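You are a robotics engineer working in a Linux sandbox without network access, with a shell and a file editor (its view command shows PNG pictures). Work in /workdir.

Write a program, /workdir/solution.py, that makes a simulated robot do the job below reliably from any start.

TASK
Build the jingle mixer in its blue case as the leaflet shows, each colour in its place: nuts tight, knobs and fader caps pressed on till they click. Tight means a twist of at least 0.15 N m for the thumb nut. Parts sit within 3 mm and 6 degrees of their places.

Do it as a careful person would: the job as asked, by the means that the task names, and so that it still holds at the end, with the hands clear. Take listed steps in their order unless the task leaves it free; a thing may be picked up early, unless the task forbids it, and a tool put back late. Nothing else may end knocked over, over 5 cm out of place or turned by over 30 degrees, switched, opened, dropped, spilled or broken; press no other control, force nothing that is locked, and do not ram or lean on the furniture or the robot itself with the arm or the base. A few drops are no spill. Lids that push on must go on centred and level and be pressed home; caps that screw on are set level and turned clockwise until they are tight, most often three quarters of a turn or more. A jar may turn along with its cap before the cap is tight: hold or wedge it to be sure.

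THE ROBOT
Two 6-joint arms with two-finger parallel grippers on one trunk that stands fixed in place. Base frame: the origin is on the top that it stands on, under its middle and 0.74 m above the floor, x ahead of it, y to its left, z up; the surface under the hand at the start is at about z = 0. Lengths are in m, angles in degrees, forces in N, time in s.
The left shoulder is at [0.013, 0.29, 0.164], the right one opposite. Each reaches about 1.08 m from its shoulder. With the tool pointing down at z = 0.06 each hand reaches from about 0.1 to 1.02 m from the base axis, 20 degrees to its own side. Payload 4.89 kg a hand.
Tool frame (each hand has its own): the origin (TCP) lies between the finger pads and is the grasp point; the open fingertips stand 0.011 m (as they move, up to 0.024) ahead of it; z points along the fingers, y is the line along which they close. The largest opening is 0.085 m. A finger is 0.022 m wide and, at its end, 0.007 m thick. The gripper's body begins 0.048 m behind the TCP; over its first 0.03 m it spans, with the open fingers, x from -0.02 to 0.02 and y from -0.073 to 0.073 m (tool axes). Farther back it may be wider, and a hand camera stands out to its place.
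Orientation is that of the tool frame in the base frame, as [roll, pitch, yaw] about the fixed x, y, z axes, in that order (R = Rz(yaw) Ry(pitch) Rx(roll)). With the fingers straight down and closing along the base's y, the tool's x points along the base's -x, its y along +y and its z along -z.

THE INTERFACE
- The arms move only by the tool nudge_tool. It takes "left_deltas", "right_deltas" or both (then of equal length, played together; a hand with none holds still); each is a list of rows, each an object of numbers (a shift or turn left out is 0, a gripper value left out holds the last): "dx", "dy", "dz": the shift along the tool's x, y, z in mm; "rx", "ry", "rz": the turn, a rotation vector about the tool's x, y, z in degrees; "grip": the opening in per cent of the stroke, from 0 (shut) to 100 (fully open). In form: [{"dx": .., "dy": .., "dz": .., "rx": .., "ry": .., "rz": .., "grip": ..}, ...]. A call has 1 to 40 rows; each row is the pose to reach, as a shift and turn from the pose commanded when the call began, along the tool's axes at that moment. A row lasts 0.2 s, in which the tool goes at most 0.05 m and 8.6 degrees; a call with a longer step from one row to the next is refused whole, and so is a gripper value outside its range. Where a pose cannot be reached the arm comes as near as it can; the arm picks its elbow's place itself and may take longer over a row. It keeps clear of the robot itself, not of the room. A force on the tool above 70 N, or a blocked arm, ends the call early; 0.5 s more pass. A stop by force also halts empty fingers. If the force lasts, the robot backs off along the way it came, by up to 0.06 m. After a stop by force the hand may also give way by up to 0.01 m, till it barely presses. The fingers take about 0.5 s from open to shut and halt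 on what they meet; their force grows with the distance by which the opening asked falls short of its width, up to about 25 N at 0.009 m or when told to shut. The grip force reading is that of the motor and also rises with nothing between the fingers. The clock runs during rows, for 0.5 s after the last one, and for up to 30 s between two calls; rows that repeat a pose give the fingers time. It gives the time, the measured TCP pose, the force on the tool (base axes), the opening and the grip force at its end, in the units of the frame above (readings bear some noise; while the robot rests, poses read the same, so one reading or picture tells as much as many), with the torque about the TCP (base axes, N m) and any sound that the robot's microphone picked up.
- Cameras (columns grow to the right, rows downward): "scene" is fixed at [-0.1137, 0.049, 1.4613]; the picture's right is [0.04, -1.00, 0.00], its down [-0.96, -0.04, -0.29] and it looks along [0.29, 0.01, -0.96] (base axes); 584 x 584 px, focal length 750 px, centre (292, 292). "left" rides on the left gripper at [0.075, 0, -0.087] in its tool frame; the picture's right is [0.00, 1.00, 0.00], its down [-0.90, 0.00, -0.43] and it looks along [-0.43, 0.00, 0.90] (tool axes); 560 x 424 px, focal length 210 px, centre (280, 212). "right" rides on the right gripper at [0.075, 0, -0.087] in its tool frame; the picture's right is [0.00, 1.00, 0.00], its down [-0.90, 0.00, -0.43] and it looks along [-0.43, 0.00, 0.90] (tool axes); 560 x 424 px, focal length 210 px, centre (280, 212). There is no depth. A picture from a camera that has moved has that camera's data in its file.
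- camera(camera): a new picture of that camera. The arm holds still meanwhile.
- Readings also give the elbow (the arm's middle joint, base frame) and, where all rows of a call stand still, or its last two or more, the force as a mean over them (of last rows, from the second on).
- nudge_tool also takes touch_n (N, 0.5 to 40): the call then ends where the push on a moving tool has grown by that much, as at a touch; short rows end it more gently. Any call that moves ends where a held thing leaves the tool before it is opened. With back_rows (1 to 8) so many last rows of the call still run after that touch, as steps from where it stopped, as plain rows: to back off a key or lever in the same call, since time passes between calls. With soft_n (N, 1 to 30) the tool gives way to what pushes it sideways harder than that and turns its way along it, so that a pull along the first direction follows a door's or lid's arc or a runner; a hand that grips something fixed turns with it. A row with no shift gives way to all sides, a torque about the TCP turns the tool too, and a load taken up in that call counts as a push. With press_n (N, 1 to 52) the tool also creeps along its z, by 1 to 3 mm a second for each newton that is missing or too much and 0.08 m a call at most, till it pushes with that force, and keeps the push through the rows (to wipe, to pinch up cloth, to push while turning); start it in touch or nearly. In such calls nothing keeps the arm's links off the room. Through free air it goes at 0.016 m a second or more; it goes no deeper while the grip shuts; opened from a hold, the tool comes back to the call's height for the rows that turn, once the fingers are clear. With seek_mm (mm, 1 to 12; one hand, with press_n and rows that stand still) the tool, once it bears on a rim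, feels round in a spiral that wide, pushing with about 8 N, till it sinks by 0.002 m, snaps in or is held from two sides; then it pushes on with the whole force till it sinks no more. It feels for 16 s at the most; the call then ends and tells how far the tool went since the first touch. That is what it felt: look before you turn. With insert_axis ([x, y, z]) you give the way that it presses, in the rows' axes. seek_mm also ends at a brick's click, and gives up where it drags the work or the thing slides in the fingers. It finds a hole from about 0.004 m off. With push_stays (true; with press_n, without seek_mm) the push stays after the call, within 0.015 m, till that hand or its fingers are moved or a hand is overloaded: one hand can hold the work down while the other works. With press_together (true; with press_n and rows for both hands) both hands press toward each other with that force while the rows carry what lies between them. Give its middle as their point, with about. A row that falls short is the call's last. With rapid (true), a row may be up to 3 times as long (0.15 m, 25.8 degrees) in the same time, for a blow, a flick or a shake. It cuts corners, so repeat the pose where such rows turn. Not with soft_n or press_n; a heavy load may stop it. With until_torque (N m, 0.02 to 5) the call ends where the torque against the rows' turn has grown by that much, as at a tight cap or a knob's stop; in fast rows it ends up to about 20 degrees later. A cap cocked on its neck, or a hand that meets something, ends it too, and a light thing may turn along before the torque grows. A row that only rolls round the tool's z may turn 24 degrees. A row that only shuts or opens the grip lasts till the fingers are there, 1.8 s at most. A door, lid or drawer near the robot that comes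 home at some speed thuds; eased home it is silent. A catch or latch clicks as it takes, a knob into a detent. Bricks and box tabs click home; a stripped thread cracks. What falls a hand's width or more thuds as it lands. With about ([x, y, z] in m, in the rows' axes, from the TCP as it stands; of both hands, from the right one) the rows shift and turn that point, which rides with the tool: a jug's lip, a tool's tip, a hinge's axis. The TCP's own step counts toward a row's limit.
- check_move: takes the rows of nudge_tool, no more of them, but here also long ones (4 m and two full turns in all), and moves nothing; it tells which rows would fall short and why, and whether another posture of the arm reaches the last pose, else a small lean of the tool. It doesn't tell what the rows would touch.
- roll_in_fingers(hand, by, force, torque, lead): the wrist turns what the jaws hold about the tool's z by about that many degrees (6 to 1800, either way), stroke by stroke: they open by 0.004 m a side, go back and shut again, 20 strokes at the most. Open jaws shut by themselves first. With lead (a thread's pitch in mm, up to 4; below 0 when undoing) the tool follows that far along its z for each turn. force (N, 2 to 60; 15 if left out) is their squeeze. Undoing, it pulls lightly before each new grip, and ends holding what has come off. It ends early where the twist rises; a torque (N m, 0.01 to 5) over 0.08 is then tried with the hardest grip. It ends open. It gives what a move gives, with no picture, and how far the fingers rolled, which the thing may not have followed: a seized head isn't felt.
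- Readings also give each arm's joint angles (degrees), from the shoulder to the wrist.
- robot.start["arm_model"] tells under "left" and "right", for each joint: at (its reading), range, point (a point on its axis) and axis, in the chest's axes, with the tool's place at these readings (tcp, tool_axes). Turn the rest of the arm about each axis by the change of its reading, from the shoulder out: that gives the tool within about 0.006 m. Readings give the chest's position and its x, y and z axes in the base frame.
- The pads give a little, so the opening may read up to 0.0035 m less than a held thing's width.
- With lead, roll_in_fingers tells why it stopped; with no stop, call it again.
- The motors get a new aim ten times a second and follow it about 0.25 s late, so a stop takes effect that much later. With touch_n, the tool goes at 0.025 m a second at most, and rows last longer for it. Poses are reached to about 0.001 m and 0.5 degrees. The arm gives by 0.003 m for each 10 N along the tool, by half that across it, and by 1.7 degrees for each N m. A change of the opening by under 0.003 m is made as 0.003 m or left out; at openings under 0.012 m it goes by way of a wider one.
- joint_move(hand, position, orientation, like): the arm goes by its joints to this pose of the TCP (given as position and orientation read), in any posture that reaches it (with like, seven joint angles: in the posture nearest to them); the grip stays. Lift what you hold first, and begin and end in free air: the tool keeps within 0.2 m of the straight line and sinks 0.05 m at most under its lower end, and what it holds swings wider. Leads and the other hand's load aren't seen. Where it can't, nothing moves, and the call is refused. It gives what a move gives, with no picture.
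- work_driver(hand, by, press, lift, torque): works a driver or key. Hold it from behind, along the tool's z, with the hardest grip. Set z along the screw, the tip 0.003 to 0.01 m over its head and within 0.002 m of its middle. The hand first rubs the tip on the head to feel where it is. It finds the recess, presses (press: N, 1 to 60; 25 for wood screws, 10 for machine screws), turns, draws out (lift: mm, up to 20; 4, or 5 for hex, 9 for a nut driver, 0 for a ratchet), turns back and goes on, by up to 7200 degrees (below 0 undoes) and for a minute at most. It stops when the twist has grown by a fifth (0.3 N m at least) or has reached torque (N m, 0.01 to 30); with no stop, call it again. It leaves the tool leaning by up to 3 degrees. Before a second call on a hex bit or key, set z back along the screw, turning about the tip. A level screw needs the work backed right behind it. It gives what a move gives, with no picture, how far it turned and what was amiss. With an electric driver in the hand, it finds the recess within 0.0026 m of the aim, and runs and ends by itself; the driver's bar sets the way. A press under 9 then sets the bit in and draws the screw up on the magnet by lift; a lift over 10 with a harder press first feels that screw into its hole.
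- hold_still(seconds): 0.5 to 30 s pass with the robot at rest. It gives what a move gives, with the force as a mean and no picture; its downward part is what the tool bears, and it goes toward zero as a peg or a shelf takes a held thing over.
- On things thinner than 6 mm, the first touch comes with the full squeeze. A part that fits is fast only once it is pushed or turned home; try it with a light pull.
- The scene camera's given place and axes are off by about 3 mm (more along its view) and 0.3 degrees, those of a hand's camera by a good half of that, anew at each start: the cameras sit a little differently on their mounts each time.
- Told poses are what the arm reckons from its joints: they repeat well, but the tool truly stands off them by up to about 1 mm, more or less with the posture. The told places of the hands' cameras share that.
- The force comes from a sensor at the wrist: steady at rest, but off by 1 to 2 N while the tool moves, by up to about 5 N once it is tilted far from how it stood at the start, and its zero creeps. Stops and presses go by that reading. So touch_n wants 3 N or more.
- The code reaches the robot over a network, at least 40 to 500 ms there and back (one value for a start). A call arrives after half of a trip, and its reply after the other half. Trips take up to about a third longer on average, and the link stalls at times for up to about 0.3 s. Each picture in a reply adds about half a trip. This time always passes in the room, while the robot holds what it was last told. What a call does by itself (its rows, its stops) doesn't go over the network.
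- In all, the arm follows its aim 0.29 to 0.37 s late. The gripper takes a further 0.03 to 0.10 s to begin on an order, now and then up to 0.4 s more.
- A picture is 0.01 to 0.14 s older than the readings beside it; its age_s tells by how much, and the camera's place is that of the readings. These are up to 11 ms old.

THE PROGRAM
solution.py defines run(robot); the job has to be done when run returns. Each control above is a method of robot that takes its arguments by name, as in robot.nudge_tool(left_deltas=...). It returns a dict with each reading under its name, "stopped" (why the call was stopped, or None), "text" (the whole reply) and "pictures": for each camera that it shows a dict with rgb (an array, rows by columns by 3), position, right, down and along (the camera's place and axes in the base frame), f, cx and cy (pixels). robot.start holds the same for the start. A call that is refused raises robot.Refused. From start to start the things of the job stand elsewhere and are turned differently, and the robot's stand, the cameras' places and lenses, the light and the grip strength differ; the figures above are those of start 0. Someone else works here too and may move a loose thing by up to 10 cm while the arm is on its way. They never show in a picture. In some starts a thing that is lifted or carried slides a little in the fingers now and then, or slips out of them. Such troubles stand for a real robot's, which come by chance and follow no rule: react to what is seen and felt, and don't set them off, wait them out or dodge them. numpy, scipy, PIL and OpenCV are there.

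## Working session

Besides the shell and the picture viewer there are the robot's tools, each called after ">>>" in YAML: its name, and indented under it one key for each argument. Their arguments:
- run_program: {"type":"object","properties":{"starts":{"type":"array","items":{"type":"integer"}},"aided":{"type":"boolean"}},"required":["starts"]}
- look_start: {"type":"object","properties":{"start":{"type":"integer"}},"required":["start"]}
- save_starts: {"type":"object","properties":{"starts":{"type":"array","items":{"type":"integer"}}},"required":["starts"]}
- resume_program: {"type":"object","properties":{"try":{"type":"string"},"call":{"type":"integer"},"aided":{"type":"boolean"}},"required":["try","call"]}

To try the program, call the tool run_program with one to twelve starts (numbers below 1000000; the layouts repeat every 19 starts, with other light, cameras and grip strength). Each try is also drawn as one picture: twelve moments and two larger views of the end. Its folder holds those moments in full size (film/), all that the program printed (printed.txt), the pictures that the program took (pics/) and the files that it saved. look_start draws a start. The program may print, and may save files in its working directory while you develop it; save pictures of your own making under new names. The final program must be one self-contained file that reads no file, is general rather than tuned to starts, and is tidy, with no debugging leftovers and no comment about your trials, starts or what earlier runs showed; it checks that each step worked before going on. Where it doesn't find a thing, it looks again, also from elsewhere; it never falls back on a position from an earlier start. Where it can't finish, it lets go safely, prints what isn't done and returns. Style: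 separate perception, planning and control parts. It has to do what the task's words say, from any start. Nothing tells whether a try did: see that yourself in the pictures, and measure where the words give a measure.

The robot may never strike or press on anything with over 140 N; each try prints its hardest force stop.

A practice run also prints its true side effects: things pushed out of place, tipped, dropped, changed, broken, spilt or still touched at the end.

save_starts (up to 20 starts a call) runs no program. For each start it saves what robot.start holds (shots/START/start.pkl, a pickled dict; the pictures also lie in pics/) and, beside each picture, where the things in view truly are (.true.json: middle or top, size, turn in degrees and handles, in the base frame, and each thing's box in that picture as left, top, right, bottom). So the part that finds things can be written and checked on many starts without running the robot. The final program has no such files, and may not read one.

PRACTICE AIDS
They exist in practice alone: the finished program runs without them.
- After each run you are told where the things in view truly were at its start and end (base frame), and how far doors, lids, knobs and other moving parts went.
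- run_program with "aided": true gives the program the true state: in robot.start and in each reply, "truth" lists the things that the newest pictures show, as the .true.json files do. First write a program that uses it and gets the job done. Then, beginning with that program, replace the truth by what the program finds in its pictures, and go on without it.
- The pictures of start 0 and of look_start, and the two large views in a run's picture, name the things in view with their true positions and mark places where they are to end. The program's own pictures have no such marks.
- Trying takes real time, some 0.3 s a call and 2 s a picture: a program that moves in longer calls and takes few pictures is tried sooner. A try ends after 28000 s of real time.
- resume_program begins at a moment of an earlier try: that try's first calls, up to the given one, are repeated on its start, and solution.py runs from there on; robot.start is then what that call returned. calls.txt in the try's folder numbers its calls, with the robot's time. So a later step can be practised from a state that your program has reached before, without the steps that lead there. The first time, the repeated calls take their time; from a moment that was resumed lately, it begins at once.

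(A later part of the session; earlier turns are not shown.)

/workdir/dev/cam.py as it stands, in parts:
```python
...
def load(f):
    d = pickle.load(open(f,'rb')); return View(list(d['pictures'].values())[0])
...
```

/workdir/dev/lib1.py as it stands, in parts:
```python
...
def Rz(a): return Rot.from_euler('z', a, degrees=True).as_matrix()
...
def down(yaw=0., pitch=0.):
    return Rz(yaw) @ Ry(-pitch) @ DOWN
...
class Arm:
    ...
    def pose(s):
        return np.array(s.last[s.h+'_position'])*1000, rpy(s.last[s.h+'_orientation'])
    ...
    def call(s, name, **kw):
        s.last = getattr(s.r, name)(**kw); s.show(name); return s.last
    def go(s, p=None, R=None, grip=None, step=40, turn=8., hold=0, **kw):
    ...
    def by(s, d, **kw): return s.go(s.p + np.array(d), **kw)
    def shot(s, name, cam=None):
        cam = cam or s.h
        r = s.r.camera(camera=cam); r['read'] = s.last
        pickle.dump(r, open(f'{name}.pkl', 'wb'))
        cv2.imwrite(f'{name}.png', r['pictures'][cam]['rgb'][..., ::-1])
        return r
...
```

View /workdir/tmp/a.png

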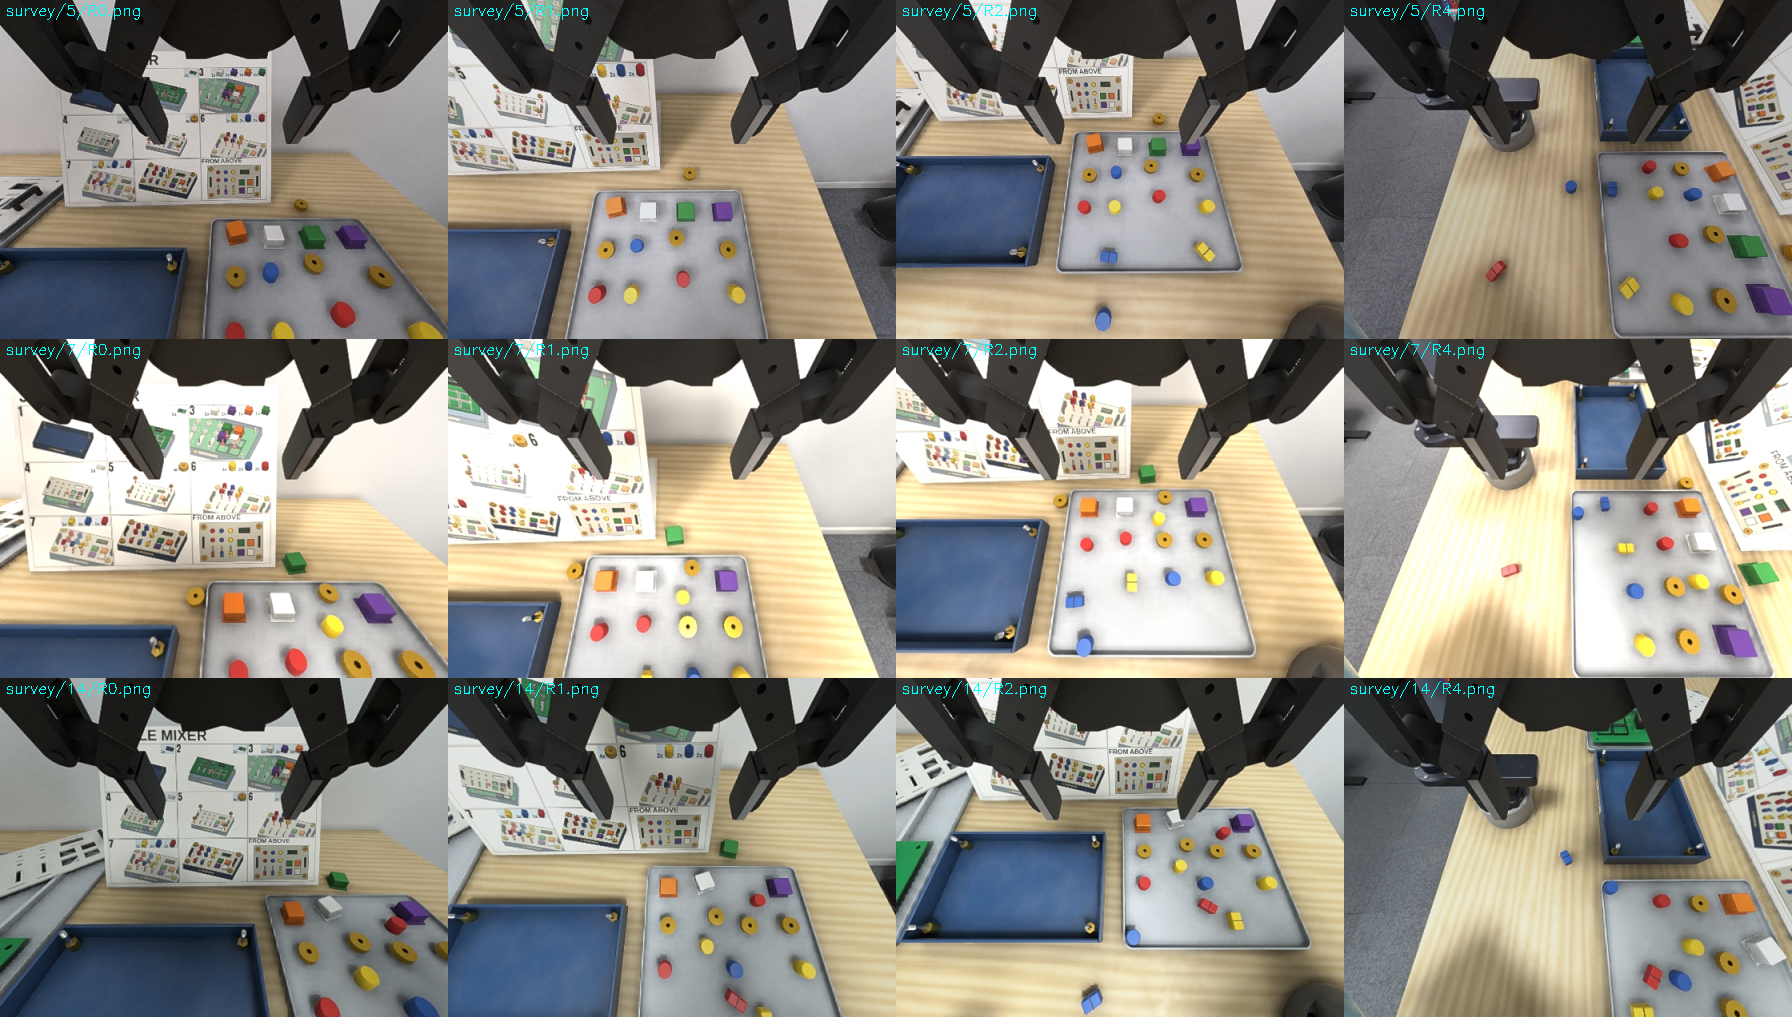

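```bash
cd /workdir; ls; ls dev tmp survey survey/1 runs; cat dev/lib1.py; cat dev/cam.py; cat dev/ba.py; cat tmp/grid.py
```

```text
dev
pics
runs
shots
solution.py
start0
survey
tmp
dev:
ba.py
cam.py
lib0.py
lib1.py

runs:
002_start1
003_start0
004_start0
005_start0
006_start0
007_start0
008_start1
008_start2
008_start3
008_start4
008_start5
008_start6
008_start7
008_start8
008_start9
009_start10
009_start11
009_start12
009_start13
009_start14
009_start15
009_start16
009_start17
009_start18
009_start19

survey:
1
10
11
12
13
14
15
16
17
18
19
2
3
4
5
6
7
8
9

survey/1:
L1.pkl
L1.png
L2.pkl
L2.png
L3.pkl
L3.png
R0.pkl
R0.png
R1.pkl
R1.png
R2.pkl
R2.png
R3.pkl
R3.png
R4.pkl
R4.png
calls.txt
film
film.png
pics
printed.txt
solution.py

tmp:
a.png
b.png
ba1.py
ba2.py
grid.py
m0.png
m1.png
m2.png
m3.png
mont.py
o.py
tr.py
import math, pickle, time
import numpy as np, cv2
from scipy.spatial.transform import Rotation as Rot
np.set_printoptions(suppress=True, linewidth=200)
def rpy(o): return Rot.from_euler('xyz', o, degrees=True).as_matrix()
def Rz(a): return Rot.from_euler('z', a, degrees=True).as_matrix()
def Ry(a): return Rot.from_euler('y', a, degrees=True).as_matrix()
DOWN = np.diag([-1., 1., -1.])
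def down(yaw=0., pitch=0.):
    return Rz(yaw) @ Ry(-pitch) @ DOWN
STD = ('t:', 'left_', 'right_', 'chest', 'left joints', 'right joints')
class Arm:
    def __init__(s, robot, h):
        s.r = robot; s.h = h; s.last = robot.hold_still(seconds=0.5); s.sync()
    def pose(s):
        return np.array(s.last[s.h+'_position'])*1000, rpy(s.last[s.h+'_orientation'])
    def sync(s): s.p, s.R = s.pose()
    def show(s, tag):
        r = s.last; h = s.h
        ex = [l for l in r['text'].split('\n') if not l.startswith(STD)]
        print(h[0], tag, '->', np.round(s.pose()[0],1), r[h+'_orientation'], 'F', r[h+'_force'], 'T', r[h+'_wrist_torque'], 'w', r[h+'_gripper_width'], r[h+'_finger_force'], 't', r['t'], ex)
    def call(s, name, **kw):
        s.last = getattr(s.r, name)(**kw); s.show(name); return s.last
    def go(s, p=None, R=None, grip=None, step=40, turn=8., hold=0, **kw):
        p = s.p if p is None else np.array(p, float); R = s.R if R is None else R
        d = s.R.T @ (p - s.p); rv = Rot.from_matrix(s.R.T @ R).as_rotvec(degrees=True)
        n = max(1, math.ceil(np.linalg.norm(d)/step), math.ceil(np.linalg.norm(rv)/turn))
        rows = []
        for i in list(range(1, n+1)) + [n]*hold:
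            r = dict(zip(('dx','dy','dz','rx','ry','rz'), map(float, [*(d*i/n), *(rv*i/n)])))
            if grip is not None: r['grip'] = float(grip/0.85)
            rows.append(r)
        s.last = s.r.nudge_tool(**{s.h+'_deltas': rows}, **kw)
        s.p, s.R = p, R
        if s.last['stopped'] or 'press_n' in kw or np.linalg.norm(s.pose()[0]-p) > 8: s.sync()
        s.show(f'{np.round(p,1)} {kw}')
        return s.last
    def by(s, d, **kw): return s.go(s.p + np.array(d), **kw)
    def shot(s, name, cam=None):
        cam = cam or s.h
        r = s.r.camera(camera=cam); r['read'] = s.last
        pickle.dump(r, open(f'{name}.pkl', 'wb'))
        cv2.imwrite(f'{name}.png', r['pictures'][cam]['rgb'][..., ::-1])
        return r
    def truth(s, *names):
        for t in s.last.get('truth', []):
            if any(n in t['name'] for n in names): print('   ', t['name'], t['centre'], t['yaw'], t['tilt'], t['foot_top_z'])
import pickle, json, numpy as np, cv2
class View:
    def __init__(s, p):
        s.rgb = p['rgb']; s.c = np.array(p['position'], float)
        M = np.array([p['right'], p['down'], p['along']], float).T
        u,_,vt = np.linalg.svd(M); s.R = u@vt
        s.f, s.cx, s.cy = p['f'], p['cx']-0.5, p['cy']-0.5
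    def proj(s, P):
        q = (np.asarray(P)-s.c) @ s.R
        return np.stack([s.cx + s.f*q[...,0]/q[...,2], s.cy + s.f*q[...,1]/q[...,2]], -1)
    def ortho(s, org, ex, ey, w, h, res):
        u,v = np.meshgrid((np.arange(w)-w/2+.5)*res, (np.arange(h)-h/2+.5)*res)
        P = np.asarray(org) + u[...,None]*np.asarray(ex) - v[...,None]*np.asarray(ey)
        m = s.proj(P).astype(np.float32)
        return cv2.remap(s.rgb, m[...,0], m[...,1], cv2.INTER_CUBIC)
def load(f):
    d = pickle.load(open(f,'rb')); return View(list(d['pictures'].values())[0])
def gridlines(im, res, step=0.01):
    im = im.copy(); h,w = im.shape[:2]; o = im.copy()
    for k in range(-30,31):
        x = int(round(w/2-.5 + k*step/res)); y = int(round(h/2-.5 - k*step/res))
        cv2.line(o,(x,0),(x,h),(255,0,255),1); cv2.line(o,(0,y),(w,y),(255,0,255),1)
    im = cv2.addWeighted(im,.7,o,.3,0)
    for k in range(-30,31,2):
        x = int(round(w/2-.5 + k*step/res)); y = int(round(h/2-.5 - k*step/res))
        cv2.putText(im,str(round(k*step*1000)),(x-10,12),0,.4,(255,0,0),1); cv2.putText(im,str(round(k*step*1000)),(0,y+4),0,.4,(255,0,0),1)
    return im
import sys; sys.path.insert(0,'/workdir/dev')
from cam import *
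from scipy.spatial.transform import Rotation as Rot
from scipy.optimize import least_squares
from scipy.ndimage import map_coordinates
import copy
def rect(cu,cv,w,h,z,step=3,sign=1,margin=1.5):
    P=[];N=[]
    for n,t,L,D in (((1,0),(0,1),h,w),((-1,0),(0,1),h,w),((0,1),(1,0),w,h),((0,-1),(1,0),w,h)):
        for s in np.linspace(-1,1,step):
            s=s*(L/2-margin)
            P.append([cu+n[0]*D/2+t[0]*s,cv+n[1]*D/2+t[1]*s,z]);N.append([sign*n[0],sign*n[1],0])
    return np.array(P)/1000,np.array(N,float)
def circ(cu,cv,r,z,n=16,sign=1):
    a=np.arange(n)*2*np.pi/n
    N=np.stack([np.cos(a),np.sin(a),0*a],1)
    return (np.array([cu,cv,z])+r*N)/1000,sign*N
def cat(L): return np.vstack([l[0] for l in L]),np.vstack([l[1] for l in L])
def corr(v,he):
    w=copy.copy(v); w.c=v.c+v.R@he[:3]/1000; w.R=v.R@Rot.from_rotvec(he[3:6],degrees=True).as_matrix(); return w
FM=None
def fingers():
    global FM
    if FM is None:
        im=cv2.imread('/workdir/runs/004_start0/p7.png').max(2)<150
        im[:240]=0
        FM=cv2.dilate(im.astype(np.uint8),np.ones((13,13)))>0
    return FM
def search(v,F,P,N,rng,thr):
    T=np.cross([0,0,1.],N)
    q=v.proj(P); t=v.proj(P+1e-4*T)-q; n0=v.proj(P+1e-4*N)-q
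    n=np.stack([t[:,1],-t[:,0]],1); n/=np.linalg.norm(n,axis=1)[:,None]; n*=np.sign((n*n0).sum(1))[:,None]
    s=np.arange(-rng-1,rng+1.01,.25)
    X=q[:,None]+s[None,:,None]*n[:,None]
    pr=map_coordinates(F,[X[...,1],X[...,0]],order=3,mode='nearest')
    g=pr[:,:-6]-pr[:,6:]; ss=s[3:-3]
    k=np.clip(g.argmax(1),1,g.shape[1]-2); i=np.arange(len(k))
    a,b,c=g[i,k-1],g[i,k],g[i,k+1]
    off=ss[k]+.25*np.clip(.5*(a-c)/np.minimum(a-2*b+c,-1e-9),-1,1)
    qi=np.round(q).astype(int)
    ok=(b>thr)&(b>=a)&(b>=c)&(q[:,0]>4)&(q[:,0]<555)&(q[:,1]>4)&(q[:,1]<419)&(((P-v.c)@v.R[:,2])>0)
    ok&=~fingers()[qi[:,1].clip(0,423),qi[:,0].clip(0,559)]
    return q+off[:,None]*n,n,ok
def place(M,pose):
    R=Rot.from_euler('z',pose[3],degrees=True).as_matrix()
    return M[0]@R.T+np.array(pose[:3])/1000, M[1]@R.T
import sys,cv2,numpy as np
# grid.py out cols scale files...   (hand pictures are turned upright)
out,cols,sc=sys.argv[1],int(sys.argv[2]),float(sys.argv[3])
I=[]
for f in sys.argv[4:]:
    im=cv2.imread(f)
    if im.shape[0]==424: im=im[::-1,::-1]
    im=cv2.resize(im,None,fx=sc,fy=sc,interpolation=cv2.INTER_CUBIC if sc>1 else cv2.INTER_AREA)
    cv2.putText(im,'/'.join(f.split('/')[-3:])[-34:],(5,15),0,0.5,(255,255,0),1)
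    I.append(im)
H=max(i.shape[0] for i in I);W=max(i.shape[1] for i in I)
I=[cv2.copyMakeBorder(i,0,H-i.shape[0],0,W-i.shape[1],0) for i in I]
while len(I)%cols: I.append(I[0]*0)
cv2.imwrite(out,np.vstack([np.hstack(I[i:i+cols]) for i in range(0,len(I),cols)]))
```

View /workdir/start0/pics/000_scene.png

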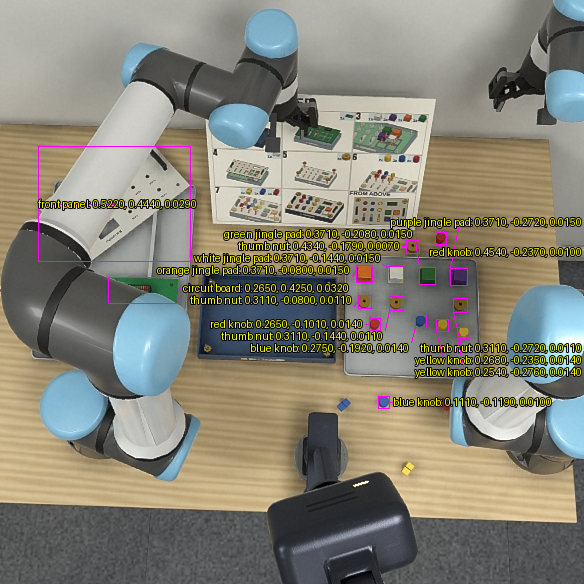

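```bash
cd /workdir; python3 tmp/grid.py tmp/a.png 3 1 survey/19/{L1,L2,L3,R0,R1,R2,R3,R4}.png; cat runs/006_start0/calls.txt | cut -c1-150; sed -n '/^def run/,$p' runs/006_start0/solution.py
```

```text
1 1.1 s hold_still
2 2.8 s nudge_tool
3 5.7 s nudge_tool
4 8.1 s nudge_tool
5 9.6 s nudge_tool
6 9.7 s camera
7 12.3 s nudge_tool
8 12.4 s camera
9 16.2 s nudge_tool
10 18.1 s nudge_tool
11 18.2 s camera
12 20.7 s nudge_tool
13 22.2 s nudge_tool
14 22.3 s camera
15 27.8 s nudge_tool
16 29.2 s nudge_tool
17 30.5 s nudge_tool
18 31.6 s nudge_tool
19 31.7 s camera
20 33.7 s nudge_tool
21 33.8 s camera
22 37.1 s nudge_tool
23 38.6 s nudge_tool
24 38.7 s camera
25 39.9 s nudge_tool
26 41.4 s nudge_tool
27 42.7 s nudge_tool
28 42.8 s camera
29 44.6 s nudge_tool
30 45.9 s nudge_tool
31 47.0 s nudge_tool
32 47.1 s camera
33 49.9 s nudge_tool
34 52.7 s nudge_tool
35 52.8 s camera
36 56.2 s nudge_tool
37 57.7 s nudge_tool
38 57.8 s camera
39 61.1 s nudge_tool
40 61.2 s camera
41 61.4 s camera
42 67.1 s hold_still
43 67.2 s camera
def run(robot):
    a = Arm(robot, 'left')
    a.go([400, 100, 320], down())
    a.go([274.3, 428.8, 100], grip=32)
    a.go([274.3, 428.8, 43.5], step=10, touch_n=5)
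    a.go(grip=0, hold=2); a.shot('b_grip')
    a.by([0,0,50], step=10, hold=3); a.truth('board'); a.shot('b_up')
    a.go([279.3, 113.9, 93.5], step=25, hold=2); a.truth('board')
    a.go([279.3, 113.9, 78], step=5, hold=2); a.shot('b_over')
    a.go([279.3, 113.9, 42], step=2, touch_n=4); a.truth('board', 'case')
    a.go(hold=3); a.shot('b_in')
    if a.p[2] > 50:
        a.go(hold=5, press_n=8, seek_mm=3); a.truth('board', 'case')
        a.go(hold=3)
    a.go(grip=32, hold=1); a.by([0,0,80]); a.truth('board', 'case'); a.shot('b_done')
    # orange pad -> (82,-4)
    a.go([370.3, -80.1, 100], grip=45); a.shot('pad0')
    a.go([370.3, -80.1, 35], step=10, touch_n=5)
    a.go(grip=0, hold=2); a.shot('pad1')
    a.by([0,0,60]); a.go([265.3, 27.9, 95]); a.go([265.3, 27.9, 60], hold=2); a.shot('pad2')
    a.go([265.3, 27.9, 47], step=2, touch_n=4); a.truth('orange')
    a.go(grip=36, hold=1); a.by([0,0,80]); a.truth('orange'); a.shot('pad3')
    # panel
    c = np.array([521.36, 443.75, 0]); u = Rz(132.67)[:,0]
    g = c + 119*u
    a.go([400,400,140], down(-60)); a.go(g + [0,0,100], down(132.67-270), grip=28); a.shot('p0')
    a.go(g + [0,0,45], step=10, touch_n=5, hold=2)
    a.go(grip=0, hold=2); a.shot('p_grip')
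    a.by([0,0,60], step=6, hold=3); a.truth('panel'); a.shot('p_up'); a.shot('p_up_s', 'scene')
    a.call('hold_still', seconds=5); a.truth('panel'); a.shot('p_up2')
```

View /workdir/tmp/a.png

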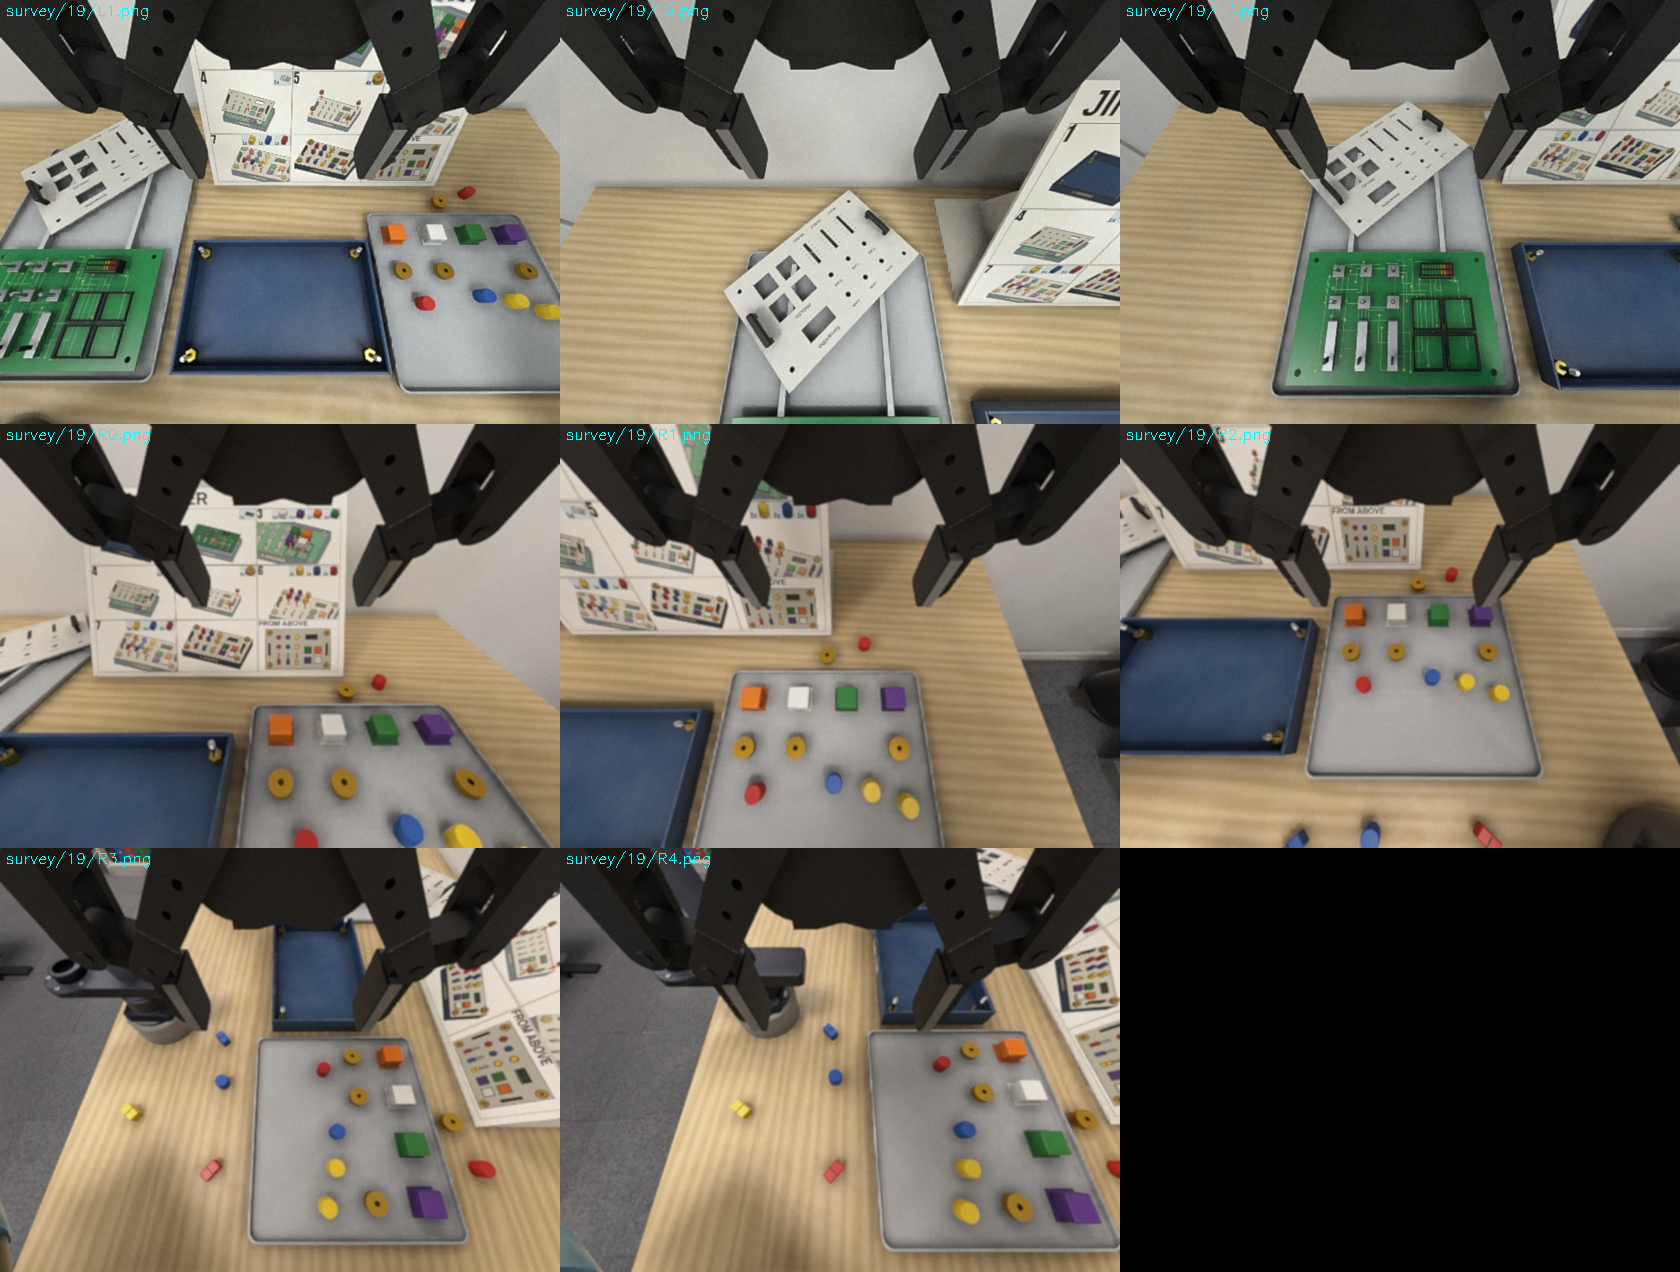

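```bash
cd /workdir; sed -n '/^def run/,$p' runs/007_start0/solution.py; cat dev/lib1.py > solution.py; cat >> solution.py <<'EOF'
def panel(a):
    t = [t for t in a.r.camera(camera='left')['truth'] if 'panel' in t['name']][0]
    print('   panel', t['centre'], t['yaw'], t['tilt'], t['foot_top_z'], 'w', a.last['left_gripper_width'], a.last['left_finger_force'], a.last['left_wrist_torque'])
    return t
def run(robot):
    a = Arm(robot, 'left'); a.show = lambda t: None
    a.go([a.p[0], a.p[1], 345])
    a.go([400,400,240], down(-60))
    for k,(yaw,du,dv,op) in enumerate([(132.67-180,4,0,70),(132.67-180,0,0,70),(132.67-180,7,0,70),(132.67-270,0,18,28)]):
        if k==0:
            c = np.array([521.36, 443.75, 0]); y0=132.67
        else:
            t=panel(a); c=np.array([*t['centre'][:2],0])*1000
        u = Rz(y0)[:,0]; v=Rz(y0)[:,1]
        g = c + (119+du)*u + dv*v
        print('grip',k)
        a.go(g + [0,0,100], down(yaw), grip=op)
        a.go(g + [0,0,42.5 if op<50 else 41], step=10, touch_n=5, hold=2); print(a.pose()[0], a.last['stopped'])
        a.go(grip=0, hold=2); a.shot(f'p_grip{k}'); print(a.last['left_force'])
        a.by([0,0,60], step=6, hold=3); panel(a); a.shot(f'p_up{k}')
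        for i in range(3):
            a.call('hold_still', seconds=5); panel(a)
        a.by([0,0,-60], step=6, touch_n=6)
        a.go(grip=op, hold=2); a.by([0,0,60])
EOF
```

```text
def run(robot):
    a = Arm(robot, 'left')
    c = np.array([521.36, 443.75, 0]); u = Rz(132.67)[:,0]; v = Rz(132.67)[:,1]
    a.go([400,400,140], down(-60))
    for k,(dv,z) in enumerate(((16,44.5),(-20,43.5),(16,42))):
        g = c + 119*u + dv*v
        a.go(g + [0,0,80], down(132.67-270), grip=28)
        a.go(g + [0,0,z], step=5, touch_n=5, hold=2)
        a.go(grip=0, hold=2); a.shot(f'p_grip{k}')
        p = a.p.copy()
        a.by([0,0,60], step=6, hold=3); a.truth('panel'); a.shot(f'p_up{k}')
        a.by([0,0,30], step=30); a.by([0,0,-30], step=30)
        a.call('hold_still', seconds=10); a.truth('panel'); a.shot(f'p_up2{k}')
        a.go(p, step=6); a.go(grip=28, hold=1); a.truth('panel')
    a.by([0,0,60])
```

>>> run_program:
  starts: [19]
  aided: true

```text
start 19: the program ran to its end; ended at 150 s after 70 calls; force stops 0; side effects: none; picture: runs/010_start19/film.png
truly, at the start (base frame, m): circuit board middle [0.265, 0.425, 0.032], turned -90.0 degrees; front panel middle [0.522, 0.444, 0.029], turned 133.0 degrees; green jingle pad middle [0.371, -0.208, 0.015], turned -90.0 degrees; orange jingle pad middle [0.371, -0.08, 0.015], turned -90.0 degrees; purple jingle pad middle [0.371, -0.272, 0.015], turned -90.0 degrees; white jingle pad middle [0.371, -0.144, 0.015], turned -90.0 degrees; thumb nut middle [0.311, -0.08, 0.011], turned -90.0 degrees; thumb nut middle [0.311, -0.144, 0.011], turned -90.0 degrees; thumb nut middle [0.434, -0.179, 0.007], turned -92.0 degrees; thumb nut middle [0.311, -0.272, 0.011], turned -90.0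 degrees; red knob middle [0.265, -0.101, 0.014], turned -126.0 degrees; red knob middle [0.454, -0.237, 0.01], turned -6.0 degrees; blue knob middle [0.275, -0.192, 0.014], turned 16.0 degrees; yellow knob middle [0.268, -0.235, 0.014], turned -116.0 degrees; yellow knob middle [0.254, -0.276, 0.014], turned -90.0 degrees; blue fader cap middle [0.103, -0.042, 0.008], turned 42.0 degrees
truly, at the end (base frame, m): circuit board middle [0.265, 0.425, 0.032], turned -90.0 degrees; front panel middle [0.519, 0.44, 0.029], turned 132.0 degrees; green jingle pad middle [0.371, -0.208, 0.015], turned -90.0 degrees; orange jingle pad middle [0.371, -0.08, 0.015], turned -90.0 degrees; purple jingle pad middle [0.371, -0.272, 0.015], turned -90.0 degrees; white jingle pad middle [0.371, -0.144, 0.015], turned -90.0 degrees; thumb nut middle [0.311, -0.08, 0.011], turned -90.0 degrees; thumb nut middle [0.311, -0.144, 0.011], turned -90.0 degrees; thumb nut middle [0.434, -0.179, 0.007], turned -92.0 degrees; thumb nut middle [0.311, -0.272, 0.011], turned -90.0 degrees; red knob middle [0.265, -0.101, 0.014], turned -126.0 degrees; red knob middle [0.454, -0.237, 0.01], turned -6.0 degrees; blue knob middle [0.275, -0.192, 0.014], turned 16.0 degrees; yellow knob middle [0.268, -0.235, 0.014], turned -116.0 degrees; yellow knob middle [0.254, -0.276, 0.014], turned -90.0 degrees; blue fader cap middle [0.103, -0.042, 0.008], turned 42.0 degrees
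grip 0
[438.  534.5  41.5] None
[-0.1, 0.1, 3.0]
   panel [0.519, 0.446, 0.066] 133.0 11 [0.029, 0.103] w 0.0521 27.1 [0.32, 0.27, -0.02]
   panel [0.519, 0.446, 0.066] 133.0 11 [0.028, 0.103] w 0.0521 26.4 [0.22, 0.35, -0.01]
   panel [0.519, 0.446, 0.065] 133.0 11 [0.028, 0.103] w 0.0521 26.8 [0.27, 0.35, -0.02]
   panel [0.519, 0.446, 0.065] 133.0 11 [0.028, 0.103] w 0.0521 26.3 [0.26, 0.33, -0.02]
   panel [0.521, 0.443, 0.029] 133.0 0 [0.016, 0.041] w 0.0705 0.0 [-0.03, 0.03, -0.01]
grip 1
[440.1 531.   41.5] None
[-0.1, -0.2, 3.2]
   panel [0.517, 0.446, 0.058] 133.0 15 [0.011, 0.104] w 0.0517 26.7 [0.12, 0.27, -0.04]
   panel [0.517, 0.446, 0.058] 133.0 15 [0.011, 0.104] w 0.0517 26.7 [0.12, 0.27, -0.03]
   panel [0.517, 0.446, 0.058] 133.0 15 [0.011, 0.104] w 0.0517 26.6 [0.05, 0.23, -0.02]
   panel [0.517, 0.446, 0.058] 133.0 15 [0.011, 0.104] w 0.0517 26.9 [0.07, 0.24, -0.03]
   panel [0.52, 0.442, 0.029] 132.0 0 [0.016, 0.041] w 0.0705 0.1 [-0.02, -0.06, -0.01]
grip 2
[433.3 534.2  41.2] None
[0.5, 0.6, 3.5]
   panel [0.518, 0.442, 0.071] 133.0 8 [0.04, 0.102] w 0.0521 26.7 [0.24, 0.33, -0.02]
   panel [0.518, 0.442, 0.071] 133.0 8 [0.04, 0.102] w 0.0521 26.3 [0.25, 0.36, -0.02]
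   panel [0.518, 0.442, 0.071] 133.0 8 [0.039, 0.102] w 0.0521 27.1 [0.25, 0.36, -0.03]
   panel [0.518, 0.442, 0.071] 133.0 8 [0.039, 0.102] w 0.0521 26.1 [0.28, 0.32, -0.02]
   panel [0.52, 0.44, 0.029] 133.0 0 [0.016, 0.041] w 0.0705 0.1 [0.05, 0.1, -0.02]
grip 3
[426.  514.9  42.7] None
[0.2, 0.3, 4.9]
   panel [0.519, 0.439, 0.082] 132.0 2 [0.065, 0.1] w 0.0101 26.7 [0.19, 0.34, -0.01]
   panel [0.519, 0.439, 0.082] 132.0 2 [0.064, 0.1] w 0.0101 27.0 [0.2, 0.39, -0.01]
   panel [0.519, 0.439, 0.082] 132.0 2 [0.064, 0.1] w 0.0101 26.2 [0.23, 0.35, 0.0]
   panel [0.519, 0.439, 0.082] 132.0 2 [0.064, 0.1] w 0.0101 26.9 [0.22, 0.39, 0.0]
```

```bash
cd /workdir; sed -n '/^def run/,$p' survey/19/solution.py; for i in 1 2 3 4 19; do tail -n 3 survey/$i/printed.txt | cut -c1-250; done; python3 -c "
import pickle
d=pickle.load(open('shots/19/start.pkl','rb')); print(d.keys()); print(d['text'][:1500]); print(d['arm_model'])"
```

```text
def run(robot):
    Arm.show = lambda s, tag: (print(tag, [l for l in s.last['text'].split('\n') if not l.startswith(STD)]) if any(not l.startswith(STD) for l in s.last['text'].split('\n')) else None)
    a = Arm(robot, 'left'); b = Arm(robot, 'right')
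    a.go([*a.p[:2], 345]); b.go([*b.p[:2], 345])
    a.go([330,110,345], down()); a.go([330,110,260], hold=1); a.shot('L1')
    a.go([340,420,240], hold=1); a.shot('L3')
    a.go([540,420,280], hold=1); a.shot('L2')
    a.go([400,500,280], grip=0, hold=5); print(a.last['left_finger_force'])
    b.go([380,-200,345], down()); b.go([330,-80,220], down(0,30), hold=1); b.shot('R0')
    b.go([400,-200,220], down(), hold=1); b.shot('R1')
    b.go([280,-150,200], down(), hold=1); b.shot('R2')
    b.go([200,-150,220], down(90), hold=1); b.shot('R3')
    b.go([120,-150,200], down(90), hold=1); b.shot('R4')
17.9
19.1
17.8
24.2
18.6
dict_keys(['stopped', 'text', 't', 'left_position', 'left_orientation', 'left_force', 'left_wrist_torque', 'left_gripper_width', 'left_finger_force', 'left_joint angles', 'left_elbow', 'right_position', 'right_orientation', 'right_force', 'right_wrist_torque', 'right_gripper_width', 'right_finger_force', 'right_joint angles', 'right_elbow', 'chest position', 'chest axes', 'pictures', 'arm_model'])
t: 0.0
left_position: [0.6426, 0.1676, 0.2687]
left_orientation: [-179.9, 0.1, 180.0]
left_force: [0.0, 0.0, 0.0]
left_wrist_torque: [0.0, 0.0, 0.0]
left_gripper_width: 0.0851
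left_finger_force: 0.1
left_joint angles: [11.2, 18.2, 0.0, 80.3, 98.5, 90.0, 11.2]
left_elbow: [0.1888, 0.387, 0.568]
right_position: [0.636, -0.4622, 0.3189]
right_orientation: [-180.0, 0.0, -180.0]
right_force: [0.0, 0.0, 0.0]
right_wrist_torque: [0.0, 0.0, 0.0]
right_gripper_width: 0.0851
right_finger_force: 0.0
right_joint angles: [-17.6, 9.5, 0.0, 83.7, 93.3, 90.0, -17.6]
right_elbow: [0.1291, -0.435, 0.583]
chest position: [-0.0001, -0.0001, 0.1637]
chest axes: [[1.0, 0.0, 0.0], [0.0, 1.0, 0.0], [0.0, 0.0, 1.0]]
{'left': {'at': [11.22, 18.16, 0.0, 80.25, 98.48, 89.96, 11.22], 'range': [[-170.0, 170.0], [-95.0, 112.0], [0.0, 0.0], [2.0, 164.0], [-66.0, 273.0], [-170.0, 170.0], [-175.0, 175.0]], 'point': [[0.06, 0.42, 0.0], [0.0331, 0.2846, 0.0], [0.0331, 0.2846, 0.0], [0.1886, 0.3874, 0.4039], [0.5689, 0.3119, 0.3465], [0.5442, 0.1873, 0.3465], [0.6424, 0.1678, 0.2467]], 'axis': [[0.0, 0.0, -1.0], [0.1946, 0.9809, 0.0], [0.0, 0.0, 0.0], [0.1946, 0.9809, 0.0], [-0.1946, -0.9809, 0.0], [0.9809, -0.1946, 0.0012], [-0.001, 0.0009, 1.0]], 'slides': [False, False, False, False, False, False, False], 'tcp': [0.6426, 0.1677, 0.1046], 'tool_axes': [[-1.0, 0.0, -0.001], [0.0, 1.0, -0.0009], [0.001, -0.0009, -1.0]]}, 'right': {'at': [-17.61, 9.54, 0.0, 83.7, 93.25, 89.99, -17.63], 'range': [[-170.0, 170.0], [-95.0, 112.0], [0.0, 0.0], [2.0, 164.0], [-66.0, 273.0], [-170.0, 170.0], [-175.0, 175.0]], 'point': [[0.06, -0.42, 0.0], [0.1017, -0.2885, 0.0], [0.1017, -0.2885, 0.0], [0.1293, -0.4346, 0.4192], [0.5023, -0.553, 0.397], [0.5407, -0.432, 0.397], [0.6361, -0.4622, 0.297]], 'axis': [[0.0, 0.0, 1.0], [0.3025, 0.9531, 0.0], [0.0, 0.0, 0.0], [0.3025, 0.9531, 0.0], [-0.3025, -0.9531, 0.0], [-0.9531, 0.3025, -0.0001], [0.0002, 0.0002, -1.0]], 'slides': [False, False, False, False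, False, False, False], 'tcp': [0.6361, -0.4622, 0.1549], 'tool_axes': [[-1.0, -0.0004, -0.0002], [-0.0004, 1.0, 0.0002], [0.0002, 0.0002, -1.0]]}}
```

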